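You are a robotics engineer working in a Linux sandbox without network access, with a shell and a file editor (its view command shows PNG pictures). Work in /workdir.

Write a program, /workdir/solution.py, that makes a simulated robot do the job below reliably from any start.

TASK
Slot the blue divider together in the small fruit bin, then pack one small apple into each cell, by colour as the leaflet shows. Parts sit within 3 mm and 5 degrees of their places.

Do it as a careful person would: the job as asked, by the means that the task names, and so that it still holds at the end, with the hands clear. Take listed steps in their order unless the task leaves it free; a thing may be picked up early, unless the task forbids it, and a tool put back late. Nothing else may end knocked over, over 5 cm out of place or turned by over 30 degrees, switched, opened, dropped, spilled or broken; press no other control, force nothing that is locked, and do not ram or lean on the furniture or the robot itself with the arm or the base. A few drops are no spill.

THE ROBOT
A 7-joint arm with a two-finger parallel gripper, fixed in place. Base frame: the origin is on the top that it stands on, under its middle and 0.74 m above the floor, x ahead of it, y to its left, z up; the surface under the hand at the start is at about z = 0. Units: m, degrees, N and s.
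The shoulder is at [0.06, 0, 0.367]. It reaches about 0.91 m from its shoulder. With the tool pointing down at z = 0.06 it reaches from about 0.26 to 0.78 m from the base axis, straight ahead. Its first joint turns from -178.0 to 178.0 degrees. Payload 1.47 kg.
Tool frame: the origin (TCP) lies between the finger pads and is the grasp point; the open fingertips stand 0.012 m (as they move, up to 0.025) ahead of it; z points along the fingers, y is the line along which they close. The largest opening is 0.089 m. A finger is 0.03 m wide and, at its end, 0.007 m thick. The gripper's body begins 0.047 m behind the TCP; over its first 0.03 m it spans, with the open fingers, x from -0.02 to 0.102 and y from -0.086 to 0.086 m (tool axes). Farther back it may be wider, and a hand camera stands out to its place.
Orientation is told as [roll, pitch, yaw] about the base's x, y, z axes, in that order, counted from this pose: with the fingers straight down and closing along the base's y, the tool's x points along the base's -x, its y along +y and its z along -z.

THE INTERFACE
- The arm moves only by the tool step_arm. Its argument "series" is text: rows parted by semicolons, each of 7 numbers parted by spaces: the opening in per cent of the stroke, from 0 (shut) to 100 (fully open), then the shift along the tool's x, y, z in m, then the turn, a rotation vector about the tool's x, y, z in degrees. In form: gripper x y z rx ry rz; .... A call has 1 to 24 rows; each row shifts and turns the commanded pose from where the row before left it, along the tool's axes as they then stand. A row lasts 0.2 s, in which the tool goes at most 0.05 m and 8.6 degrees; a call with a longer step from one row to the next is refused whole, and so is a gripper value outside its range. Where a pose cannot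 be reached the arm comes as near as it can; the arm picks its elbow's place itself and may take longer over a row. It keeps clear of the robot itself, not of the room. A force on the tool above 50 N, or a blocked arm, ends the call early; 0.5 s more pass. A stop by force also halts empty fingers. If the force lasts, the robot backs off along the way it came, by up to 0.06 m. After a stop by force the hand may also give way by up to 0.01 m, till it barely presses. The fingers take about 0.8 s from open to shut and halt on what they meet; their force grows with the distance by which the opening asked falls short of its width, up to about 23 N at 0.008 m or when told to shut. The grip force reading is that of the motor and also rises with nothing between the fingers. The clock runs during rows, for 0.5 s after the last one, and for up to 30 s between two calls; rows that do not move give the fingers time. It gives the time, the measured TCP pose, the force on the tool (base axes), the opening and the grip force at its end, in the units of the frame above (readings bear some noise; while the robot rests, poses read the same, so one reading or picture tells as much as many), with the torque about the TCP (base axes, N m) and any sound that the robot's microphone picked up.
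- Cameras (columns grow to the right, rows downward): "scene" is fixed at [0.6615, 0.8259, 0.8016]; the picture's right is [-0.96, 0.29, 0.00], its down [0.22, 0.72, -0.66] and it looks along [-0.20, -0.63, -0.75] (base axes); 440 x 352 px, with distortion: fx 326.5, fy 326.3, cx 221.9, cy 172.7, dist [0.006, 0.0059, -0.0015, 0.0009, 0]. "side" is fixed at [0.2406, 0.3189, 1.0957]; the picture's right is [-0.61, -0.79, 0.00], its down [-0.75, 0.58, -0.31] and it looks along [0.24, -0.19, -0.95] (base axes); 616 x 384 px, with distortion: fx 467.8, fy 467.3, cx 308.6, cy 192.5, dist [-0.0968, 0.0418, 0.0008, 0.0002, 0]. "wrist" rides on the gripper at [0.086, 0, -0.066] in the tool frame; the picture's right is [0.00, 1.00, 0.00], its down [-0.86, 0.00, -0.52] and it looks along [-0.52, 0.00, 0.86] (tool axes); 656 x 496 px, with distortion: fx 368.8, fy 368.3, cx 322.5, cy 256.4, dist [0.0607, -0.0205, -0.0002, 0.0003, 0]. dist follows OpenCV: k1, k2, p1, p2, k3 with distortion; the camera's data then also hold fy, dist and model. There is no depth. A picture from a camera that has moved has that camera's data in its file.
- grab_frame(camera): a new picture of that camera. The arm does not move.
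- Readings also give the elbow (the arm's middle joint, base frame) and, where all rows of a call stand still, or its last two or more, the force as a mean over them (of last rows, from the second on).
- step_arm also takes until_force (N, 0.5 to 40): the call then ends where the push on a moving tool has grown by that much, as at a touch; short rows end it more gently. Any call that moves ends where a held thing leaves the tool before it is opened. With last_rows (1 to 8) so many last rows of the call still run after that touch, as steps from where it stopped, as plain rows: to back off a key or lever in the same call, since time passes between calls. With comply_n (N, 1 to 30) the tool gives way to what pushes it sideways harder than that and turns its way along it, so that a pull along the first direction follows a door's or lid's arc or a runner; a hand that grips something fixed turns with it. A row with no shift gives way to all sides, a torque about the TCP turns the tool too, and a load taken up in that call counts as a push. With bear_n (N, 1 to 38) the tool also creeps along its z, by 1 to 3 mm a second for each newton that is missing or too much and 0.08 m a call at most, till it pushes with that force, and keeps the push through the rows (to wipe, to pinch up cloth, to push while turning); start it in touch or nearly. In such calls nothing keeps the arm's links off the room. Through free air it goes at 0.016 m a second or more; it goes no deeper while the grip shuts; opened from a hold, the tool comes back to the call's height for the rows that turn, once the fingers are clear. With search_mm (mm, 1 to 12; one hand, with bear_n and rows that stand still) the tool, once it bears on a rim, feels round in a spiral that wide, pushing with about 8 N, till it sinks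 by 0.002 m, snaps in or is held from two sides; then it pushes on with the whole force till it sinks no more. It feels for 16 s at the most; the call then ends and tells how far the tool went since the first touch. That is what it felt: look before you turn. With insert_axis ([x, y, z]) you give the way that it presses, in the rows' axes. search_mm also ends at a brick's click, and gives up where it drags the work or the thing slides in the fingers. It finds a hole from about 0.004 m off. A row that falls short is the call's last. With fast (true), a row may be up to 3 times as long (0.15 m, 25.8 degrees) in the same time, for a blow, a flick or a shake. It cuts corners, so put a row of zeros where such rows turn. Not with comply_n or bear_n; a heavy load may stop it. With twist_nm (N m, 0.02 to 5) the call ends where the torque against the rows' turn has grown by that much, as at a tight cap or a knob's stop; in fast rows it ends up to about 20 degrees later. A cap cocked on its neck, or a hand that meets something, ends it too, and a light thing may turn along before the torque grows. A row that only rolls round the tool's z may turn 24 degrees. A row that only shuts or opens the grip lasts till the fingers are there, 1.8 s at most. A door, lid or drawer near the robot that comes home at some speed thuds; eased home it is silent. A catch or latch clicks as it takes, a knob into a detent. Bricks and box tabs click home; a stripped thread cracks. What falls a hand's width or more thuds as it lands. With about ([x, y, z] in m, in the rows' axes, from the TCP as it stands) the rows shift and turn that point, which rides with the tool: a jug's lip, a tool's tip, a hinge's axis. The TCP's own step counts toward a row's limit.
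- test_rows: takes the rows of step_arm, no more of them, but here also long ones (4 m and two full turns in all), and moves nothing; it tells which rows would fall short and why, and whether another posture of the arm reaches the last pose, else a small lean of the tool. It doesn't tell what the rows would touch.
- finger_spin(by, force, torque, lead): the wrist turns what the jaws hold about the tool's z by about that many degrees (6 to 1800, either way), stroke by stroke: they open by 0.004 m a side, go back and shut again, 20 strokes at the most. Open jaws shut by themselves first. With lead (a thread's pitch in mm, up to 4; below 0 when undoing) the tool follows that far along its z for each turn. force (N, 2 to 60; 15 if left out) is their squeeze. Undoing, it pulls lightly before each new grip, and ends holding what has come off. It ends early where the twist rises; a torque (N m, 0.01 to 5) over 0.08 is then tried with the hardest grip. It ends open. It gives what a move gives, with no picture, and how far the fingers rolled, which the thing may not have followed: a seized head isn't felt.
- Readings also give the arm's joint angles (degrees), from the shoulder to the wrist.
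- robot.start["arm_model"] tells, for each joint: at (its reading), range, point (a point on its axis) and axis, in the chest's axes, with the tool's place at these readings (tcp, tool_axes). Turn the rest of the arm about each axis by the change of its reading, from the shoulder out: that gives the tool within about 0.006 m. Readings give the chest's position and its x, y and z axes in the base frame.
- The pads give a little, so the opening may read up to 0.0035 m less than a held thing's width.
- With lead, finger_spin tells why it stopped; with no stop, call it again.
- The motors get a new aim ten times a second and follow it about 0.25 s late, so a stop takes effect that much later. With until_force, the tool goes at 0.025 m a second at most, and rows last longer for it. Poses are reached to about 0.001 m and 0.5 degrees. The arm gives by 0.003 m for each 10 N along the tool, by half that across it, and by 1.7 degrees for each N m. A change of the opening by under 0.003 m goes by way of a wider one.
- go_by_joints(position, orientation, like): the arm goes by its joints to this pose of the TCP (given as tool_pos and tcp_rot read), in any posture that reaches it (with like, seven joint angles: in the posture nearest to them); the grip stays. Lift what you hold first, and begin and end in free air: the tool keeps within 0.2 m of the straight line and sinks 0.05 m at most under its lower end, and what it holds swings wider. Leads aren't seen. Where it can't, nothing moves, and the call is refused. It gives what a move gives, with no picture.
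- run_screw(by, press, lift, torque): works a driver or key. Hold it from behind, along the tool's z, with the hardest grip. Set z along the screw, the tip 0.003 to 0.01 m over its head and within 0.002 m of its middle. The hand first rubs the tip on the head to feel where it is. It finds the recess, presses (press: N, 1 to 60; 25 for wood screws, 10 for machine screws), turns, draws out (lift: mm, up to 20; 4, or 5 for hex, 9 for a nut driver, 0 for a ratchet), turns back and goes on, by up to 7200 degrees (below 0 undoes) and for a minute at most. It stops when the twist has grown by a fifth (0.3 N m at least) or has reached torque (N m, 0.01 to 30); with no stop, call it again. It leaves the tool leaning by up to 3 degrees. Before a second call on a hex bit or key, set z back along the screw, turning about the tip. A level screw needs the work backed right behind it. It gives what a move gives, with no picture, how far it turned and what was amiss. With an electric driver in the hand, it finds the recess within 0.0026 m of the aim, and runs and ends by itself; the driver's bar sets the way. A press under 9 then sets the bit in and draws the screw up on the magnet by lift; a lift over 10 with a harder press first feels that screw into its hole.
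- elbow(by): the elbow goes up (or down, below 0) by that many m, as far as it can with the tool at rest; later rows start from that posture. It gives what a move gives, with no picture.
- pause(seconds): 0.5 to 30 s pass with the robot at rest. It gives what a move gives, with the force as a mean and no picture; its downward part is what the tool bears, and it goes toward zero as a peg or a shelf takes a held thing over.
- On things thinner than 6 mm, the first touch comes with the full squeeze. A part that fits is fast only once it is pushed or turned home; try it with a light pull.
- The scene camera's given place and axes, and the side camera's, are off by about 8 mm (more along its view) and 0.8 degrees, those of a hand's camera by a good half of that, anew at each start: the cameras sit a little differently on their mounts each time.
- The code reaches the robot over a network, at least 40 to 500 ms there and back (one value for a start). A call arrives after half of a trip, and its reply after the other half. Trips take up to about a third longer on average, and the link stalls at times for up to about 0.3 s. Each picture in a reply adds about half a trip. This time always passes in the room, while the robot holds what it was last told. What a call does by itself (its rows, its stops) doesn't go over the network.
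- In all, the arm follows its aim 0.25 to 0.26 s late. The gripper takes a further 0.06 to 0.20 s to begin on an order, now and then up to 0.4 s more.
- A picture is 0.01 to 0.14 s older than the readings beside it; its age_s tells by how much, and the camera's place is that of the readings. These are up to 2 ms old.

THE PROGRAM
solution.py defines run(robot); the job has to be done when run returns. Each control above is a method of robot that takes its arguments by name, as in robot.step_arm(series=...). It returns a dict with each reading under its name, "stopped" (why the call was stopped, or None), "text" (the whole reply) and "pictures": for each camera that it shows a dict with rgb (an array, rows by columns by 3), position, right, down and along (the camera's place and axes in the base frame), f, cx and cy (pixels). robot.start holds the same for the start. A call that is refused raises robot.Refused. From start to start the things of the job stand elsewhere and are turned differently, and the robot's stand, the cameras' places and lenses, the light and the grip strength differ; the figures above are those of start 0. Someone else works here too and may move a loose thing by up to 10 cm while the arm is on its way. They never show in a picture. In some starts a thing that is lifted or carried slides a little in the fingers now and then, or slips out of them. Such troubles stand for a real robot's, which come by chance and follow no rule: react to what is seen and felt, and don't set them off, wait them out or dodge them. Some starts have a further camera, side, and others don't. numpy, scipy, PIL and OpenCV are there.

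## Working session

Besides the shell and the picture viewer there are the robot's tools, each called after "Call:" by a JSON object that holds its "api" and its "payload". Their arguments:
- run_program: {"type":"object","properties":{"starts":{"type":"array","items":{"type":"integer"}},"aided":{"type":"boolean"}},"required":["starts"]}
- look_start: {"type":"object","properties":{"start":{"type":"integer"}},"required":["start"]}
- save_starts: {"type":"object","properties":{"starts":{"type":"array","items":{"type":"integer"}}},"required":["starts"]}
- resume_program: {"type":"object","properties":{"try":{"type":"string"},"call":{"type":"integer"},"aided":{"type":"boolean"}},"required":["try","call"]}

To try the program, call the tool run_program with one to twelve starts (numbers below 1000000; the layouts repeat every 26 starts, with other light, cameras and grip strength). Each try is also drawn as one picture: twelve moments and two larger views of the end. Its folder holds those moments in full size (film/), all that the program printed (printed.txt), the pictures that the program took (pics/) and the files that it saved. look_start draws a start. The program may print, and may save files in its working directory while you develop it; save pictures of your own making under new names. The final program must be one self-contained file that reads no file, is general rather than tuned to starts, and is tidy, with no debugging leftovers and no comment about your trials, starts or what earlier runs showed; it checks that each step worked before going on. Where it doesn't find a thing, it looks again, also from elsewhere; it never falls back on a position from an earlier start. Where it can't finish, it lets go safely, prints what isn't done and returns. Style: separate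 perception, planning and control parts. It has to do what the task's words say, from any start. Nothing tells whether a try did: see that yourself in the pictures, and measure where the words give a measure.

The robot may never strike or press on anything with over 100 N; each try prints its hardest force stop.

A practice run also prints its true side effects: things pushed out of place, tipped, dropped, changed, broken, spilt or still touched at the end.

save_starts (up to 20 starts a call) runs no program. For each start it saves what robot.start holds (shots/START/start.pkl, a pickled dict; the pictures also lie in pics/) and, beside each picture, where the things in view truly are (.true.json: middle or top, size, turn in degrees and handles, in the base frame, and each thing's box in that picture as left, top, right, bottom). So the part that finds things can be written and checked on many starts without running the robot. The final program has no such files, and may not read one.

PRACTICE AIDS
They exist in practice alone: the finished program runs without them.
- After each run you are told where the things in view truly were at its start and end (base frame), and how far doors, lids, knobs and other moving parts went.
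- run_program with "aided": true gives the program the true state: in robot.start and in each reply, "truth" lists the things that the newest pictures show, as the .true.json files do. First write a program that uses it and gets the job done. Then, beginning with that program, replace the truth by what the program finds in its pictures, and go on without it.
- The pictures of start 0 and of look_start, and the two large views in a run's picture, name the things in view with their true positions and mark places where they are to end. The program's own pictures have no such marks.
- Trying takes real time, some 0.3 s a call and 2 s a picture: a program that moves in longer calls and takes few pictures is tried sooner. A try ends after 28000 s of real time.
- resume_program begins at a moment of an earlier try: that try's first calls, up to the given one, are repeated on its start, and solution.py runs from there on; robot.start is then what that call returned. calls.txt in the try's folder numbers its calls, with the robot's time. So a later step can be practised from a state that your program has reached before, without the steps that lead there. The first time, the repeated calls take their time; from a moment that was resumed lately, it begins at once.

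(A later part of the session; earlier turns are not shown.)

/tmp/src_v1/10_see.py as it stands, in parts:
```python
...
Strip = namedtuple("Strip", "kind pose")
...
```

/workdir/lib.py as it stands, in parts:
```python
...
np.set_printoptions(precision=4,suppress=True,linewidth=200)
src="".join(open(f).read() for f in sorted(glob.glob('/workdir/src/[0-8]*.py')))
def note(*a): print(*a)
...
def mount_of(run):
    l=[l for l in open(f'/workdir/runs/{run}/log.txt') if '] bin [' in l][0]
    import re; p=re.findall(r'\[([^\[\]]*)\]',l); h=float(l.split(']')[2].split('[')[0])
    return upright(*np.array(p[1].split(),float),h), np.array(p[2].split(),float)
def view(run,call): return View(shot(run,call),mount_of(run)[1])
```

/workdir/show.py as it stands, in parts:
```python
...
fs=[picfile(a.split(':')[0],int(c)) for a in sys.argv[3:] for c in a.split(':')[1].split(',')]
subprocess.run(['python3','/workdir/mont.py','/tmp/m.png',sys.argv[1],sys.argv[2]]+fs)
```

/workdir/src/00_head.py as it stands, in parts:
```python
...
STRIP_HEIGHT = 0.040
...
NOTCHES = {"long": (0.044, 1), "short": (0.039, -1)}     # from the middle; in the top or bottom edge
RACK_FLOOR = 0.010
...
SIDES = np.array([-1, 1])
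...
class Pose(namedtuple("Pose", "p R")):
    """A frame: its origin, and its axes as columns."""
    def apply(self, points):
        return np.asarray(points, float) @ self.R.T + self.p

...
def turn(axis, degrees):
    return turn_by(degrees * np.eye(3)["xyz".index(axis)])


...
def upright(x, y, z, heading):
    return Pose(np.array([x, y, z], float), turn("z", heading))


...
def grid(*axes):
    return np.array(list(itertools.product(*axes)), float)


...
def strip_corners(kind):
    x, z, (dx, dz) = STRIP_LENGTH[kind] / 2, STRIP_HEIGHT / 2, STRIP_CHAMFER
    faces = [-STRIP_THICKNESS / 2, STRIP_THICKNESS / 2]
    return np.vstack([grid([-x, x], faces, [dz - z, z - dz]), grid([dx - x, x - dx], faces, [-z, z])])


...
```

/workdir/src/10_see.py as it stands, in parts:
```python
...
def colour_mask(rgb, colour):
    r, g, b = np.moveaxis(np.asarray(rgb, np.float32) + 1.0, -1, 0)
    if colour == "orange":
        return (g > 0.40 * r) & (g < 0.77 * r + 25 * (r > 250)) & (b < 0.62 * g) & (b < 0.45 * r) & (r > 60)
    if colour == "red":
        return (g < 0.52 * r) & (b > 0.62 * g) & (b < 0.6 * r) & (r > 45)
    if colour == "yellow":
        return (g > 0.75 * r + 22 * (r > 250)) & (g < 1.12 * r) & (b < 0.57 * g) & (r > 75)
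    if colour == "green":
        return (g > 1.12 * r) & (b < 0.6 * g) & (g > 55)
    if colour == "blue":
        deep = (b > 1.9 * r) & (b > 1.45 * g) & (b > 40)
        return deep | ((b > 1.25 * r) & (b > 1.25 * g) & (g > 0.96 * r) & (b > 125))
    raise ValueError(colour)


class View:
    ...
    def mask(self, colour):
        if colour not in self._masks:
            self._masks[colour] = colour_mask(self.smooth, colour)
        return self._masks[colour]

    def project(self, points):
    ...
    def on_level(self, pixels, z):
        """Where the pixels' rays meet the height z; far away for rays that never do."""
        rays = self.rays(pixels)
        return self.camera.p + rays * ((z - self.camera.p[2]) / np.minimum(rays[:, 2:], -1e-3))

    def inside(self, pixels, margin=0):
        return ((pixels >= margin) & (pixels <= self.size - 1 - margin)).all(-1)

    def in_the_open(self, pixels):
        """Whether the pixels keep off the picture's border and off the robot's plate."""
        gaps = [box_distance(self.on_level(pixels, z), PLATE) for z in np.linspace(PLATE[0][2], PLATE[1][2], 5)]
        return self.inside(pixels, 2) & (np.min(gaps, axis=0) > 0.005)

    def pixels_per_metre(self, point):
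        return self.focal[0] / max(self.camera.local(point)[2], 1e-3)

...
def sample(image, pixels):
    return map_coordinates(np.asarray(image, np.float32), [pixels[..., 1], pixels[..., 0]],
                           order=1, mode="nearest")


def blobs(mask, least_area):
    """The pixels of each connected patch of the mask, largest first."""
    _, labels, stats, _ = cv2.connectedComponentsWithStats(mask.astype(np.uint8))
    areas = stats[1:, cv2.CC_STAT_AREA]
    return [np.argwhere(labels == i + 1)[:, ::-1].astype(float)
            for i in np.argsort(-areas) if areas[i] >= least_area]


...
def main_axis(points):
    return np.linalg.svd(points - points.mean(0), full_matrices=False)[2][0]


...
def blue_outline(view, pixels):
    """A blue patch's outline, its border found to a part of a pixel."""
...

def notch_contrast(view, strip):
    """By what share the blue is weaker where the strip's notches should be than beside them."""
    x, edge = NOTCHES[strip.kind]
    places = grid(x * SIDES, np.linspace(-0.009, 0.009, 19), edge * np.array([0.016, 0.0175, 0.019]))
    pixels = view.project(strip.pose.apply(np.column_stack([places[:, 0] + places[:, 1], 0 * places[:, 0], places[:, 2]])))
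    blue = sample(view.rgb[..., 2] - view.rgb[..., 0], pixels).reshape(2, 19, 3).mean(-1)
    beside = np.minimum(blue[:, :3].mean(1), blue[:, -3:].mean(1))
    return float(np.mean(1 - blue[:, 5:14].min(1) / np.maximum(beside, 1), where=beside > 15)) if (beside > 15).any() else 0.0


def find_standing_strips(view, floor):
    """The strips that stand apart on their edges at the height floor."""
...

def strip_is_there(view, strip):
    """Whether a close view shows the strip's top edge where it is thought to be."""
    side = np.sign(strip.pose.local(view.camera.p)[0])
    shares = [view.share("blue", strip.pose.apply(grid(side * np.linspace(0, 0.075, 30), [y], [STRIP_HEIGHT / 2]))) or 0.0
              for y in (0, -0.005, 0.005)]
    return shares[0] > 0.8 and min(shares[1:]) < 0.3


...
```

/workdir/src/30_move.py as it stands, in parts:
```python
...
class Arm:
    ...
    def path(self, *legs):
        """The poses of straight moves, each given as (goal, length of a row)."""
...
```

```bash
cd /workdir && cat > /tmp/n2.py <<'E'
import sys,re,os
sys.path.insert(0,'/workdir')
from lib import *
ims=[]
for a in sys.argv[1:]:
    run,c=a.split(':'); c=int(c); run=os.path.basename(glob.glob('/workdir/runs/*'+run)[-1])
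    v=view(run,c); DBG.clear(); z=mount_of(run)[0].p[2]
    res=find_standing_strips(v,z+RACK_FLOOR)
    im=v.rgb[...,::-1].astype(np.uint8).copy()
    m=cv2.morphologyEx(v.mask("blue").astype(np.uint8), cv2.MORPH_CLOSE, np.ones((5, 5)))
    ys,xs=np.nonzero(m); x0,x1,y0,y1=max(xs.min()-15,0),xs.max()+15,max(ys.min()-15,0),ys.max()+15
    K=3; im=cv2.resize(im,None,fx=K,fy=K,interpolation=cv2.INTER_CUBIC)
    for cn in cv2.findContours(m,cv2.RETR_EXTERNAL,cv2.CHAIN_APPROX_NONE)[0]:
        o=v.in_the_open(cn[:,0].astype(float))
        for p,k in zip(cn[:,0],o): cv2.circle(im,(int(p[0]*K+1),int(p[1]*K+1)),0,(0,255,255) if k else (0,0,255),1)
    for i in range(0,len(DBG),2):
        k,s,e=min(DBG[i:i+2],key=lambda t:t[2])
        px=(v.project(s.pose.apply(strip_corners(k)))+.5)*K-.5
        cv2.polylines(im,[cv2.convexHull(px.astype(np.int32))],True,(0,255,0) if e<.003 else (255,0,255),1)
        cv2.putText(im,'%s %.1f'%(k,e*1e3),tuple(px.mean(0).astype(int).tolist()),0,0.7,(255,255,255),2)
    im=im[y0*K:y1*K,x0*K:x1*K]; f=min(900/im.shape[1],700/im.shape[0]); im=cv2.resize(im,None,fx=f,fy=f,interpolation=cv2.INTER_AREA)
    t=np.zeros((700,900,3),np.uint8); t[:im.shape[0],:im.shape[1]]=im[:700,:900]; ims.append(t)
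while len(ims)%2: ims.append(ims[0]*0)
cv2.imwrite('/tmp/m.png',np.vstack([np.hstack(ims[i:i+2]) for i in range(0,len(ims),2)]))
E
python3 /tmp/n2.py 52002:26 52013:30 52048:29 52033:29
```

```text
(no output)
```

View /tmp/m.png

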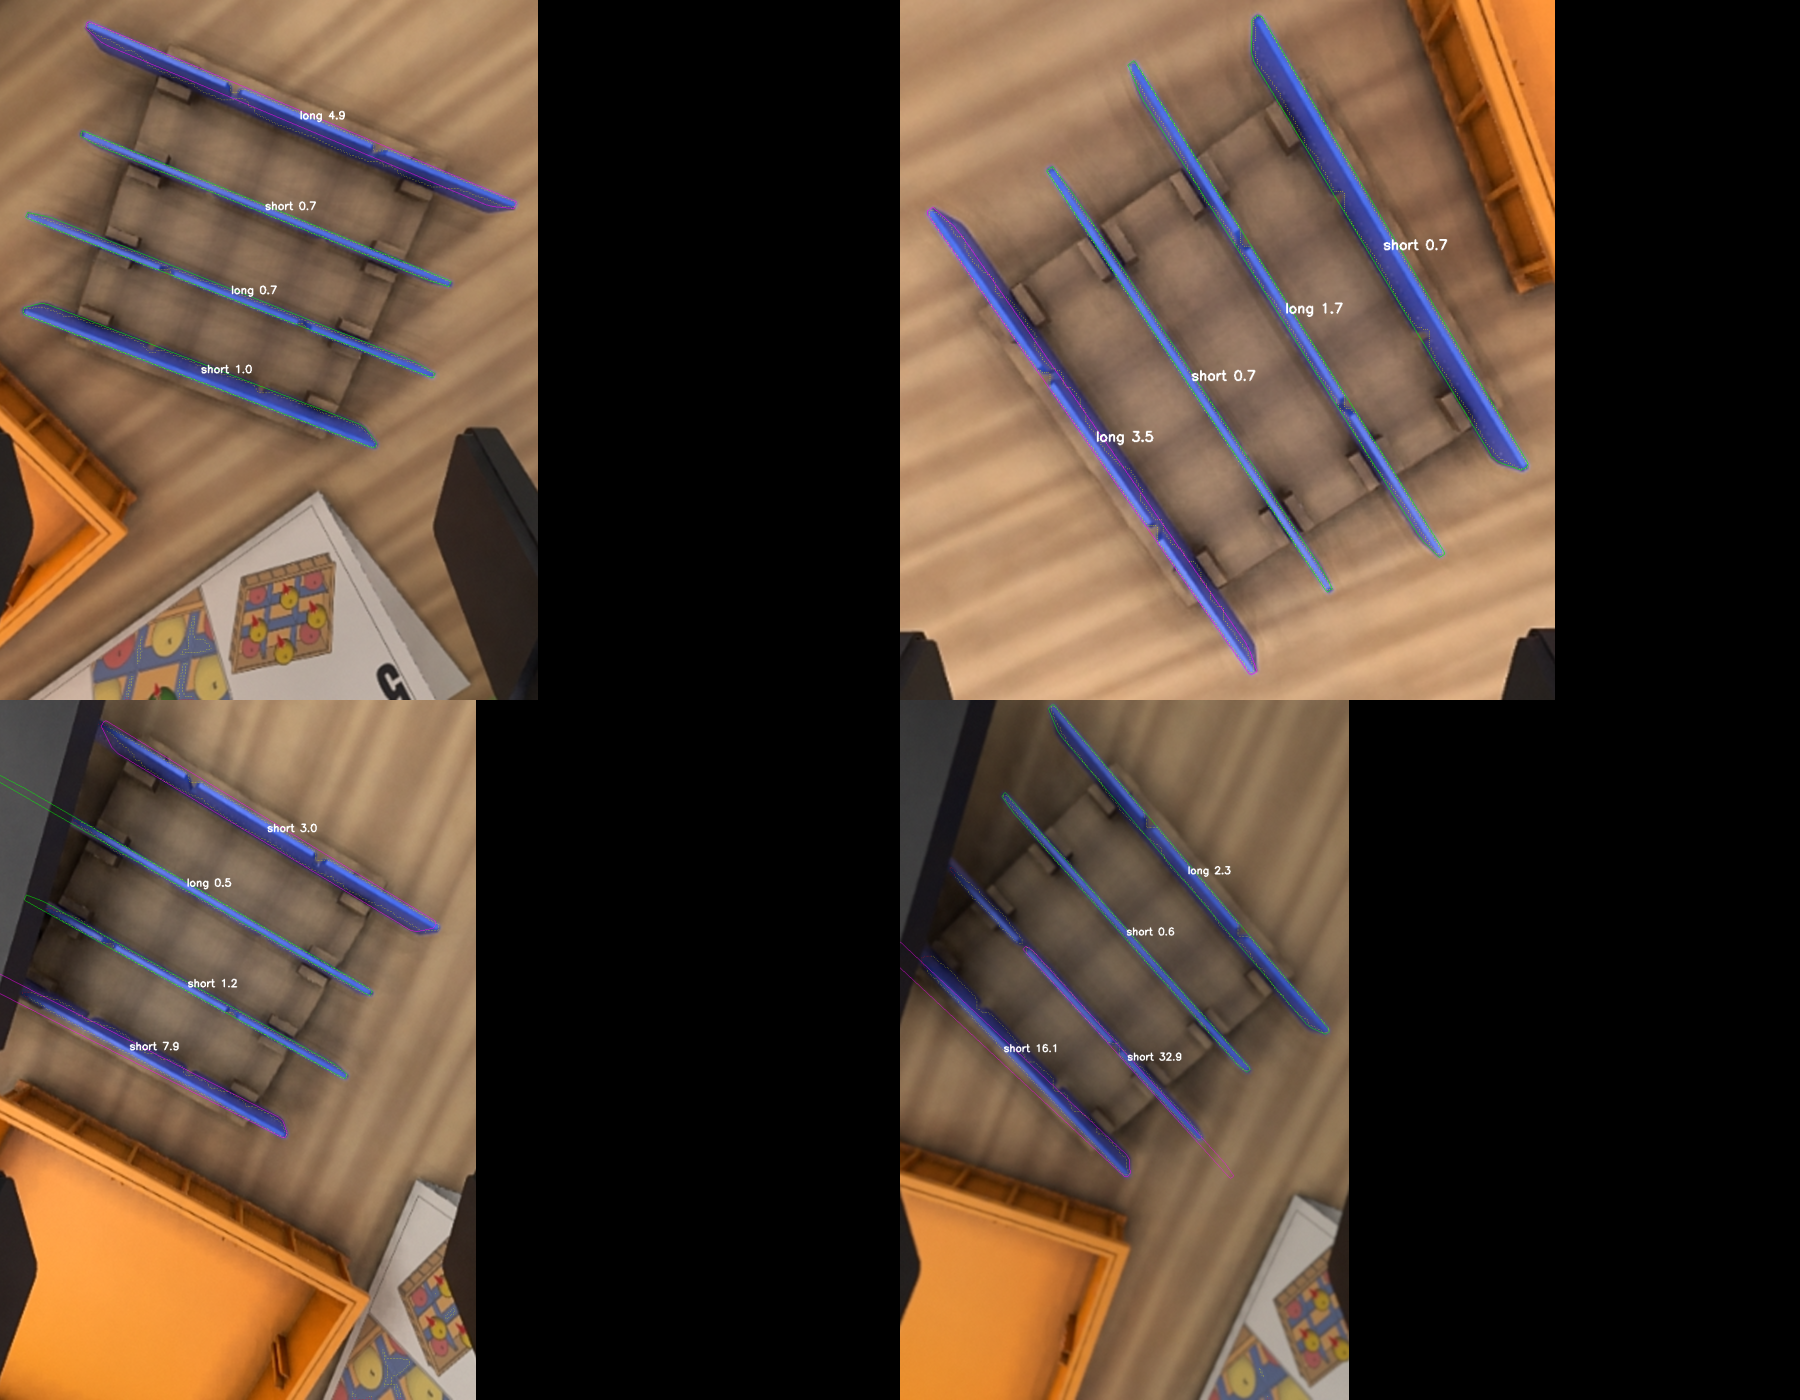

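```bash
cd /workdir && cat > /tmp/n3.py <<'E'
import sys,re,os
sys.path.insert(0,'/workdir')
from lib import *
ims=[]
for a in sys.argv[1:]:
    run,c=a.split(':'); c=int(c); run=os.path.basename(glob.glob('/workdir/runs/*'+run)[-1])
    v=view(run,c)
    r,g,b=np.moveaxis(v.smooth+1,-1,0)
    strict=v.mask('blue'); loose=(b>1.3*r+3)&(b>1.3*g+3)
    im=(v.rgb[...,::-1]*0.5).astype(np.uint8).copy()
    im[loose]=(0,200,255); im[strict]=(255,255,255)
    ims.append(im)
    for name,m in(('strict',strict),('extra',loose&~strict)):
        print(a,name,m.sum(),np.percentile(v.smooth[m],[10,50,90],axis=0).round().tolist())
cv2.imwrite('/tmp/m.png',np.vstack([np.hstack(ims[i:i+3]) for i in range(0,len(ims),3)]))
E
python3 /tmp/n3.py 52002:26 52013:30 52048:29 52033:29 52037:32 52050:81
```

```text
52002:26 strict 9305 [[47.0, 51.0, 108.0], [71.0, 87.0, 157.0], [97.0, 111.0, 208.0]]
52002:26 extra 1839 [[43.0, 40.0, 69.0], [63.0, 59.0, 103.0], [80.0, 76.0, 122.0]]
52013:30 strict 9153 [[58.0, 61.0, 129.0], [79.0, 95.0, 175.0], [106.0, 121.0, 225.0]]
52013:30 extra 2098 [[52.0, 48.0, 85.0], [71.0, 66.0, 119.0], [93.0, 86.0, 146.0]]
52048:29 strict 7624 [[45.0, 49.0, 103.0], [71.0, 85.0, 151.0], [97.0, 115.0, 217.0]]
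52048:29 extra 1675 [[34.0, 31.0, 56.0], [54.0, 51.0, 88.0], [74.0, 71.0, 118.0]]
52033:29 strict 7875 [[36.0, 39.0, 86.0], [56.0, 69.0, 134.0], [77.0, 90.0, 175.0]]
52033:29 extra 2209 [[34.0, 31.0, 55.0], [51.0, 49.0, 84.0], [75.0, 75.0, 115.0]]
52037:32 strict 9123 [[32.0, 40.0, 91.0], [45.0, 57.0, 134.0], [70.0, 93.0, 199.0]]
52037:32 extra 1753 [[30.0, 29.0, 50.0], [52.0, 51.0, 83.0], [68.0, 69.0, 115.0]]
52050:81 strict 19424 [[37.0, 51.0, 110.0], [56.0, 91.0, 198.0], [75.0, 101.0, 215.0]]
52050:81 extra 842 [[38.0, 37.0, 60.0], [87.0, 78.0, 132.0], [103.0, 92.0, 158.0]]
```

View /tmp/m.png

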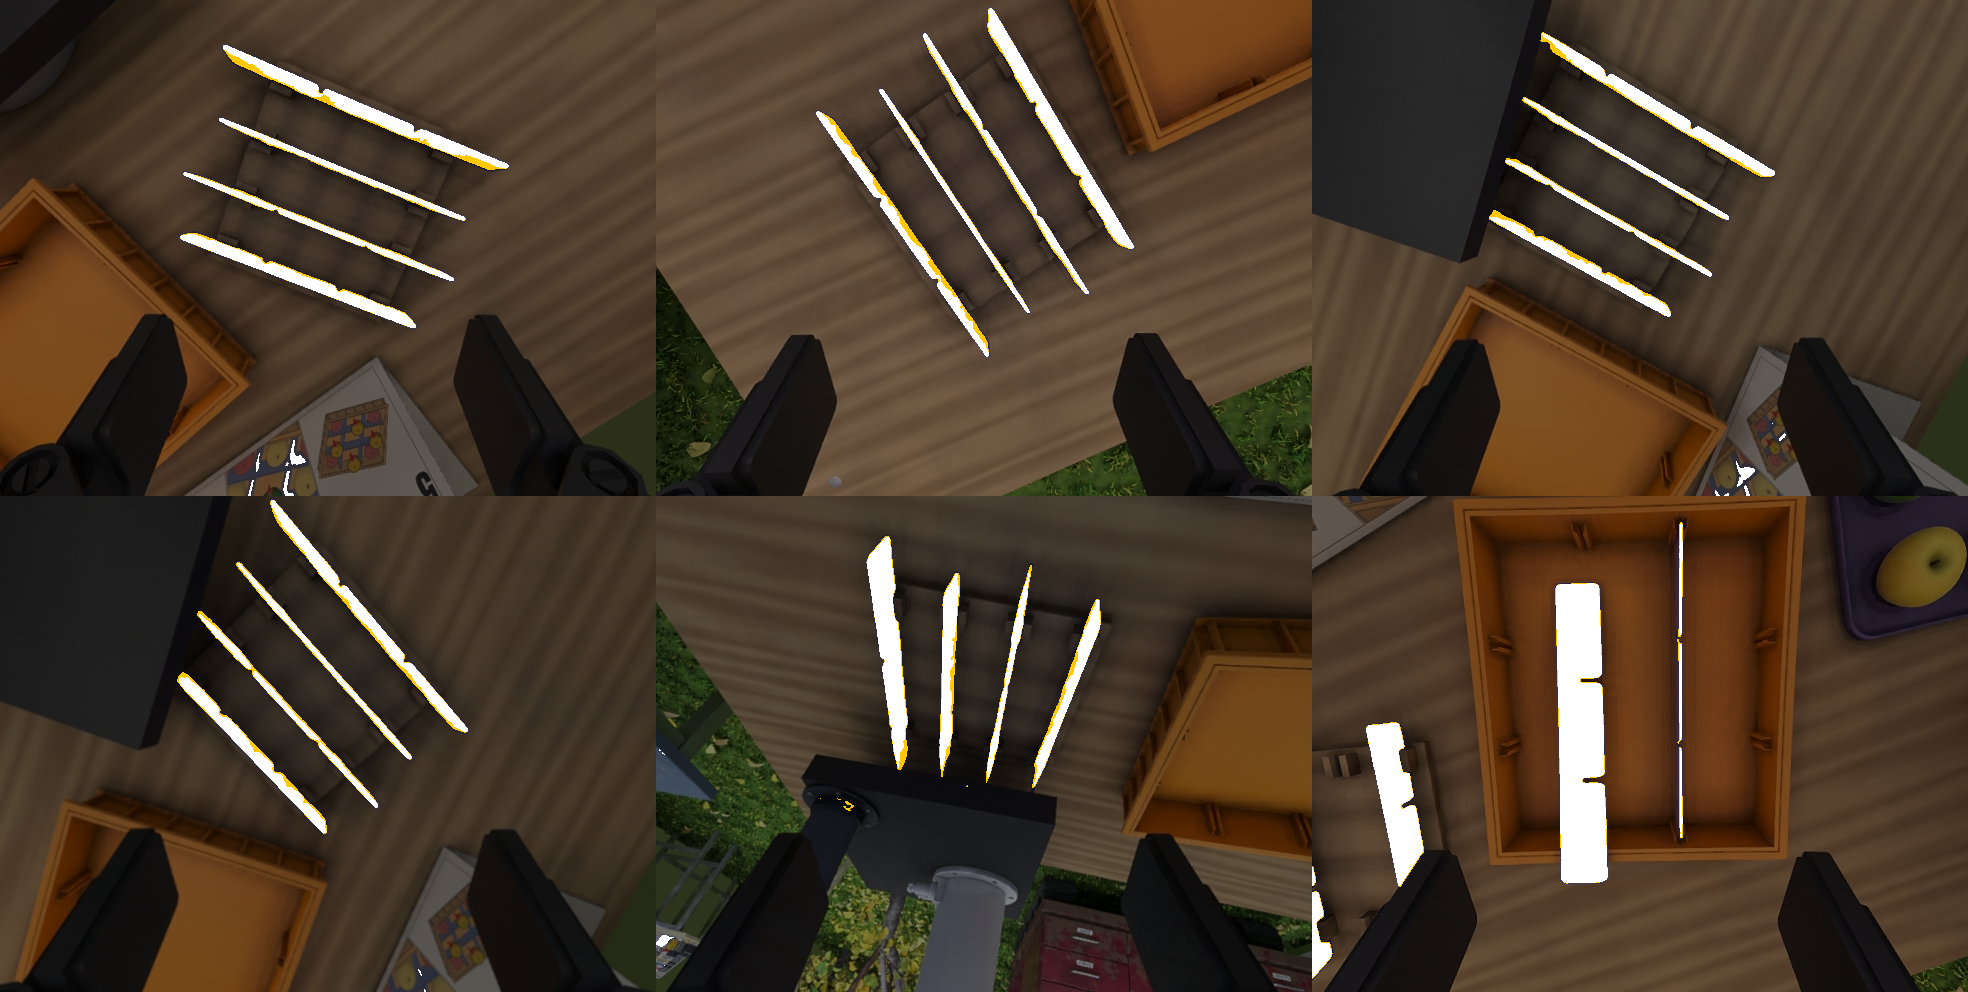

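```bash
cd /workdir && cat > ed.py <<'E'
H,S,P,M,J=['/workdir/src/%s.py'%x for x in('00_head','10_see','20_plan','30_move','40_job')]
def sub(f,a,b,n=1):
    s=open(f).read(); assert s.count(a)>=1,(f,a)
    assert n==0 or s.count(a)==1,('ambiguous',f,a)
    open(f,'w').write(s.replace(a,b))
def between(f,a,b,new):
    """replace from the start of a up to the start of b"""
    s=open(f).read(); assert s.count(a)==1,(f,a,s.count(a)); i=s.index(a); j=s.index(b,i+1) if b else len(s)
    open(f,'w').write(s[:i]+new+s[j:])
E
python3 - <<'E'
from ed import *
sub(S,'''    raise ValueError(colour)''','''    if colour == "bluish":
        return ((b > 1.3 * r + 3) & (b > 1.3 * g + 3)) | colour_mask(rgb, "blue")
    raise ValueError(colour)''')
between(S,'def notch_contrast','def strip_is_there','''def blue_patches(view, mask):
    """The mask's patches that are blue at their core. A strip's shaded faces are only bluish."""
    closed = cv2.morphologyEx(mask.astype(np.uint8), cv2.MORPH_CLOSE, np.ones((5, 5)))
    return [pixels for pixels in blobs(closed, 200) if sample(view.mask("blue"), pixels).mean() > 0.4]


def notch_contrast(view, strip):
    """By what share the blue is weaker where the strip's notches should be than beside them."""
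    x, edge = NOTCHES[strip.kind]
    along = (x * SIDES[:, None] + np.linspace(-0.009, 0.009, 19)).ravel()
    pixels = view.project(strip.pose.apply(grid(along, [0], edge * np.array([0.016, 0.0175, 0.019]))))
    blue = sample(view.rgb[..., 2] - view.rgb[..., 0], pixels).reshape(2, 19, 3).mean(-1)
    beside = np.minimum(blue[:, :3].mean(1), blue[:, -3:].mean(1))
    return float(np.mean([1 - row[5:14].min() / level for row, level in zip(blue, beside) if level > 15] or 0))


def fit_strip(outlines, kind, pose_of, guesses, scales):
    """The strip that fits the outlines best, with its pose given by some numbers; and its errors."""
    def errors(v):
        pose = pose_of(v)
        return np.concatenate([outline.errors(pose.apply(strip_corners(kind))) / outline.view.pixels_per_metre(pose.p)
                               for outline in outlines])

    fit = min((least_squares(lambda v: np.append(errors(v), 3e-5 * (v - guess) / scales), guess, loss="soft_l1",
                             f_scale=0.0005, x_scale=scales) for guess in guesses), key=lambda fit: fit.cost)
    return Strip(kind, pose_of(fit.x)), np.abs(errors(fit.x))


def find_standing_strips(view, floor):
    """The strips that stand apart on their edges at the height floor. One end may be hidden."""
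    def pose_of(v):
        return upright(v[0], v[1], floor, v[2]) @ Pose(np.zeros(3), turn("x", v[3])) @ upright(0, 0, STRIP_HEIGHT / 2, 0)

    strips = []
    for pixels in blue_patches(view, view.mask("bluish")):
        points = view.on_level(pixels[::3], floor + 0.75 * STRIP_HEIGHT)
        along = main_axis(points)
        if not 0.14 < np.ptp(points @ along) < 0.33 or not view.inside(pixels, 2).all():
            continue
        outlines = [blue_outline(view, pixels)]
        guesses = [np.array([*points.mean(0)[:2], np.degrees(np.arctan2(along[1], along[0])), lean]) for lean in (-6, 6)]
        strip, errors = fit_strip(outlines, "long", pose_of, guesses, [0.001, 0.001, 0.5, 2])
        c = notch_contrast(view, strip)  # DEV
        if notch_contrast(view, strip) < 0.15:
            strip, errors = fit_strip(outlines, "short", pose_of, guesses, [0.001, 0.001, 0.5, 2])
        DBG.append((strip, errors.max(), c, outlines[0].known.all()))  # DEV
        if errors.max() < 0.003 and strip.pose.R[2, 2] > np.cos(np.radians(25)):
            strips.append(strip)
    return strips


''')
E
sed -i 's/for i in range(0,len(DBG),2):/for s,e,_,_ in DBG:/; s/k,s,e=min(DBG\[i:i+2\],key=lambda t:t\[2\])/k=s.kind/; s/v.mask("blue")/v.mask("bluish")/' /tmp/n2.py
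cat > /tmp/n1.py <<'E'
import sys,re,os
sys.path.insert(0,'/workdir')
from lib import *
from multiprocessing import Pool
def job(a):
    run,c=a
    v=view(run,c); DBG.clear(); z=mount_of(run)[0].p[2]
    res=find_standing_strips(v,z+RACK_FLOOR)
    B=mount_of(run)[0]
    return [(run,c,s.kind,e,cc,k,s.pose.p,s.pose.heading,s.pose.R[2,1]*57.3) for s,e,cc,k in DBG if np.linalg.norm(s.pose.p-B.p)>0.15]
A=[]
for d in sorted(glob.glob('/workdir/runs/02[01]_*')):
    cs=[int(l[1:].split()[0]) for l in open(d+'/log.txt') if '] strips' in l][:6]
    A+=[(os.path.basename(d),c) for c in cs]
with Pool(2) as p: R=sum(p.map(job,A),[])
for k in('long','short'):
  for whole in (True,False):
    c=np.array([(r[4],r[3]*1e3) for r in R if r[2]==k and r[5]==whole]); print(k,whole,len(c),np.percentile(c,[0,2,10,50,90,98,100],axis=0).T.round(2).tolist())
for r in R:
    if r[3]>0.003 or not r[5]: print(r[0][-5:],r[1],r[2],'e=%.1f c=%.2f'%(r[3]*1e3,r[4]),r[5],r[6][:2],round(r[7]%180,1),round(r[8]))
E
python3 /tmp/n1.py
```

```text
long True 103 [[0.16, 0.17, 0.22, 0.8, 1.16, 1.22, 1.31], [0.54, 0.65, 0.79, 1.05, 22.17, 24.36, 28.2]]
long False 41 [[0.19, 0.26, 0.37, 0.85, 1.19, 1.95, 2.34], [0.31, 0.33, 0.37, 0.52, 3.96, 9.58, 9.72]]
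short True 171 [[-0.09, -0.07, -0.04, 0.0, 0.08, 0.11, 0.12], [0.43, 0.49, 0.56, 0.77, 1.45, 2.01, 10.01]]
short False 30 [[-0.36, -0.24, -0.13, -0.02, 0.03, 0.04, 0.04], [0.33, 0.34, 0.36, 0.83, 4.31, 5.78, 6.2]]
52002 68 long e=22.2 c=0.18 True [0.3888 0.0758] 30.3 26
52002 68 long e=3.2 c=0.87 True [0.3112 0.2231] 30.6 -4
52002 72 long e=21.0 c=0.27 True [0.3905 0.0761] 30.3 30
52004 65 long e=20.7 c=0.24 True [0.6298 0.1688] 121.9 -29
52004 100 long e=21.3 c=0.16 True [0.6314 0.1693] 121.9 -25
52005 70 long e=20.9 c=0.17 True [0.3459 0.1738] 44.2 27
52010 31 long e=22.4 c=0.26 True [0.5665 0.1606] 150.9 25
52010 77 long e=19.8 c=0.42 True [0.6225 0.2567] 152.0 -19
52016 131 long e=23.3 c=0.28 True [ 0.7695 -0.2978] 100.6 -18
52020 144 long e=27.9 c=0.16 True [0.7652 0.2711] 124.0 14
52021 134 long e=24.0 c=0.22 True [0.7348 0.2956] 155.6 -17
52025 29 long e=0.5 c=1.02 False [-0.0308  0.3042] 112.9 0
52025 62 long e=0.3 c=1.13 False [-0.0311  0.3046] 112.8 0
52025 64 long e=7.7 c=1.19 False [-0.0336  0.3029] 111.7 -1
52025 69 long e=21.4 c=0.27 True [0.1253 0.3613] 112.3 31
52025 69 long e=0.4 c=0.70 False [-0.0301  0.3045] 113.1 0
52025 71 long e=0.4 c=1.01 False [-0.0312  0.3043] 112.8 0
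52025 74 long e=22.1 c=0.19 True [0.1249 0.361 ] 112.3 29
52025 74 long e=0.4 c=0.83 False [-0.0303  0.3046] 113.1 0
52026 65 long e=28.2 c=0.19 True [0.7039 0.4173] 126.6 8
52026 101 long e=23.2 c=0.19 True [0.7117 0.4301] 126.8 15
52026 134 long e=21.9 c=0.30 True [0.709  0.4473] 127.9 -25
52033 29 short e=3.8 c=-0.16 False [0.1194 0.2814] 64.0 0
52033 29 long e=1.6 c=0.63 False [0.0688 0.3059] 62.7 -2
52033 66 short e=0.5 c=-0.03 False [0.1174 0.2824] 63.0 -1
52033 66 long e=1.2 c=1.02 False [0.0685 0.3062] 62.9 0
52033 68 long e=0.5 c=0.37 False [0.0687 0.3063] 63.6 -5
52033 68 short e=0.5 c=0.04 False [0.1181 0.2819] 62.3 9
52033 70 short e=2.2 c=-0.36 False [0.1176 0.282 ] 63.1 0
52033 70 long e=3.1 c=0.44 True [0.0695 0.3069] 63.2 0
52033 74 long e=0.4 c=0.38 False [0.0686 0.3061] 63.6 -4
52033 74 short e=1.3 c=-0.06 False [0.1167 0.2821] 62.4 2
52033 76 short e=5.5 c=-0.14 False [0.1194 0.2817] 63.9 2
52033 76 long e=0.6 c=0.62 False [0.0694 0.3061] 63.5 -1
52035 28 long e=0.4 c=1.04 False [0.1998 0.2653] 43.3 0
52035 66 long e=0.3 c=1.12 False [0.2    0.2657] 43.2 0
52035 68 long e=22.6 c=0.19 True [0.3056 0.1401] 42.8 24
52035 68 long e=0.4 c=0.69 False [0.1996 0.2651] 43.4 0
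52035 70 long e=0.7 c=0.77 False [0.2005 0.2664] 43.0 0
52035 74 long e=0.4 c=0.97 False [0.1995 0.2658] 43.1 0
52035 76 long e=0.3 c=1.04 False [0.1995 0.2654] 43.1 0
52035 76 long e=3.7 c=0.55 True [0.3135 0.1422] 43.1 -2
52037 28 long e=0.4 c=1.05 False [-0.0421  0.3034] 86.3 0
52037 28 short e=0.4 c=-0.05 False [0.1193 0.293 ] 86.1 0
52037 28 short e=1.0 c=-0.05 False [0.0123 0.3001] 86.8 1
52037 28 long e=0.5 c=0.28 False [0.0656 0.296 ] 85.6 5
52037 30 long e=0.4 c=0.85 False [-0.0423  0.3032] 86.3 0
52037 30 short e=0.3 c=-0.10 False [0.1192 0.293 ] 86.1 0
52037 30 long e=1.3 c=0.70 False [0.0657 0.296 ] 86.2 1
52037 30 short e=0.6 c=0.03 False [0.0112 0.3004] 86.5 3
52037 32 long e=1.0 c=0.56 False [-0.0422  0.3047] 86.0 0
52037 32 short e=0.6 c=-0.01 False [0.0116 0.3004] 86.1 0
52037 32 short e=10.0 c=-0.07 True [0.1198 0.2936] 86.2 1
52037 32 long e=4.6 c=0.29 False [0.065  0.2975] 85.9 0
52037 34 short e=0.4 c=-0.03 False [0.1186 0.2935] 85.6 0
52037 34 long e=0.4 c=0.90 False [-0.0418  0.3034] 86.5 0
52037 34 long e=0.4 c=0.65 False [0.0649 0.2964] 85.8 0
52037 34 short e=0.6 c=-0.02 False [0.0112 0.3005] 86.4 3
52037 36 long e=0.4 c=0.91 False [-0.0421  0.3033] 86.5 0
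52037 36 short e=0.4 c=-0.08 False [0.1191 0.2929] 86.2 0
52037 36 short e=1.7 c=0.00 False [0.0104 0.3   ] 86.0 2
52037 36 long e=0.5 c=0.55 False [0.0655 0.2958] 86.3 0
52037 38 long e=1.8 c=0.60 False [-0.0427  0.3048] 85.7 0
52037 38 short e=1.6 c=0.04 False [0.1197 0.2933] 86.2 0
52037 38 long e=4.0 c=0.19 False [0.0642 0.2973] 85.5 0
52037 38 short e=1.2 c=-0.02 False [0.0114 0.3002] 86.0 0
52039 144 long e=22.8 c=0.29 True [ 0.7016 -0.1465] 96.7 -15
52040 140 long e=22.5 c=0.21 True [0.7563 0.2764] 119.8 -23
52046 149 long e=24.4 c=0.21 True [0.756  0.2694] 123.1 17
52048 29 long e=3.9 c=1.32 False [-0.043   0.3134] 80.0 0
52048 29 short e=0.4 c=-0.12 False [0.1183 0.2872] 80.5 0
52048 29 short e=6.2 c=0.00 False [0.0681 0.3097] 81.0 1
52048 29 short e=2.2 c=-0.02 False [0.0106 0.3046] 80.3 -2
52048 31 long e=0.4 c=0.93 False [-0.0414  0.3125] 80.7 0
52048 31 short e=0.3 c=-0.01 False [0.1184 0.2865] 80.5 0
52048 31 long e=9.7 c=2.34 False [0.0689 0.294 ] 82.2 1
52048 31 short e=0.4 c=-0.04 False [0.0113 0.3044] 80.9 4
52048 33 long e=4.3 c=0.63 True [-0.043   0.3144] 79.9 0
52048 33 short e=4.2 c=-0.13 False [0.1192 0.2865] 81.3 0
52048 33 short e=1.6 c=-0.08 False [0.0111 0.3044] 80.5 0
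52048 35 long e=3.3 c=1.33 False [-0.043   0.3133] 80.0 0
52048 35 short e=2.0 c=-0.01 False [0.1188 0.287 ] 80.8 0
52048 35 long e=0.5 c=0.45 False [0.0644 0.2951] 80.1 -1
52048 35 short e=0.6 c=-0.02 False [0.0112 0.3047] 80.4 -1
52048 37 long e=9.5 c=1.86 False [-0.0447  0.3131] 79.1 -1
52048 37 short e=0.4 c=0.01 False [0.1183 0.2868] 80.4 0
52048 37 short e=5.1 c=0.00 False [0.0691 0.3093] 81.2 0
52048 37 short e=0.6 c=0.03 False [0.011  0.3045] 80.2 -1
52048 39 long e=0.7 c=0.59 False [-0.0427  0.314 ] 80.1 0
52048 39 short e=1.5 c=0.00 False [0.1199 0.2864] 81.6 0
52048 39 long e=1.7 c=0.36 False [0.0648 0.2963] 80.7 0
52048 39 short e=4.1 c=-0.00 True [0.0113 0.3046] 80.6 1
52050 30 long e=17.5 c=0.66 True [ 0.635  -0.2241] 69.8 45
52051 29 long e=0.5 c=0.88 False [-0.0307  0.3044] 113.0 0
52051 66 long e=0.4 c=1.03 False [-0.0314  0.3041] 112.7 0
52051 68 long e=0.4 c=0.76 False [-0.0313  0.3036] 112.6 0
52051 70 long e=1.1 c=0.85 False [-0.031   0.3048] 112.8 -1
```

```bash
cd /workdir && python3 - <<'E'
from ed import *
sub(S,'(np.min(gaps, axis=0) > 0.005)','(np.min(gaps, axis=0) > 0.012)')
between(S,'''        strip, errors = fit_strip(outlines, "long"''','''        if errors.max() < 0.003''','''        long, short = (fit_strip(outlines, kind, pose_of, guesses, [0.001, 0.001, 0.5, 2]) for kind in ("long", "short"))
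        if outlines[0].known.all():
            strip, errors = min(long, short, key=lambda fit: fit[1].max())
        else:
            strip, errors = long if notch_contrast(view, long[0]) > 0.15 else short
        DBG.append((strip, errors.max(), notch_contrast(view, long[0]), outlines[0].known.all()))  # DEV
''')
E
sed -i 's/if r\[3\]>0.003 or not r\[5\]/if r[3]>0.002/' /tmp/n1.py; python3 /tmp/n1.py;  python3 /tmp/n2.py 52048:29 52048:31 52025:64 52033:76
```

```text
long True 73 [[0.34, 0.4, 0.55, 1.0, 1.19, 1.23, 1.31], [0.54, 0.63, 0.74, 0.95, 1.47, 2.35, 3.22]]
long False 50 [[0.24, 0.28, 0.38, 0.77, 1.04, 1.12, 1.13], [0.31, 0.33, 0.38, 0.48, 1.32, 2.97, 4.05]]
short True 183 [[-0.09, -0.07, -0.04, 0.01, 0.19, 0.59, 0.89], [0.35, 0.49, 0.56, 0.77, 1.42, 1.92, 2.36]]
short False 39 [[-0.36, -0.19, -0.09, -0.02, 0.01, 0.04, 0.06], [0.27, 0.32, 0.35, 0.6, 1.45, 3.35, 6.88]]
52002 68 long e=3.2 c=0.87 True [0.3112 0.2231] 30.6 -4
52013 71 long e=2.9 c=0.54 True [ 0.6422 -0.147 ] 97.2 -8
52026 29 short e=2.4 c=-0.01 True [0.6962 0.428 ] 127.3 -2
52033 70 short e=2.2 c=-0.36 False [0.1176 0.282 ] 63.1 0
52037 32 short e=6.9 c=0.00 False [0.1211 0.2933] 86.9 1
52048 29 short e=2.2 c=-0.02 False [0.0106 0.3046] 80.3 -2
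52048 33 long e=3.0 c=0.38 False [-0.0419  0.314 ] 80.5 0
52048 33 long e=4.0 c=0.59 False [0.0664 0.296 ] 81.4 1
```

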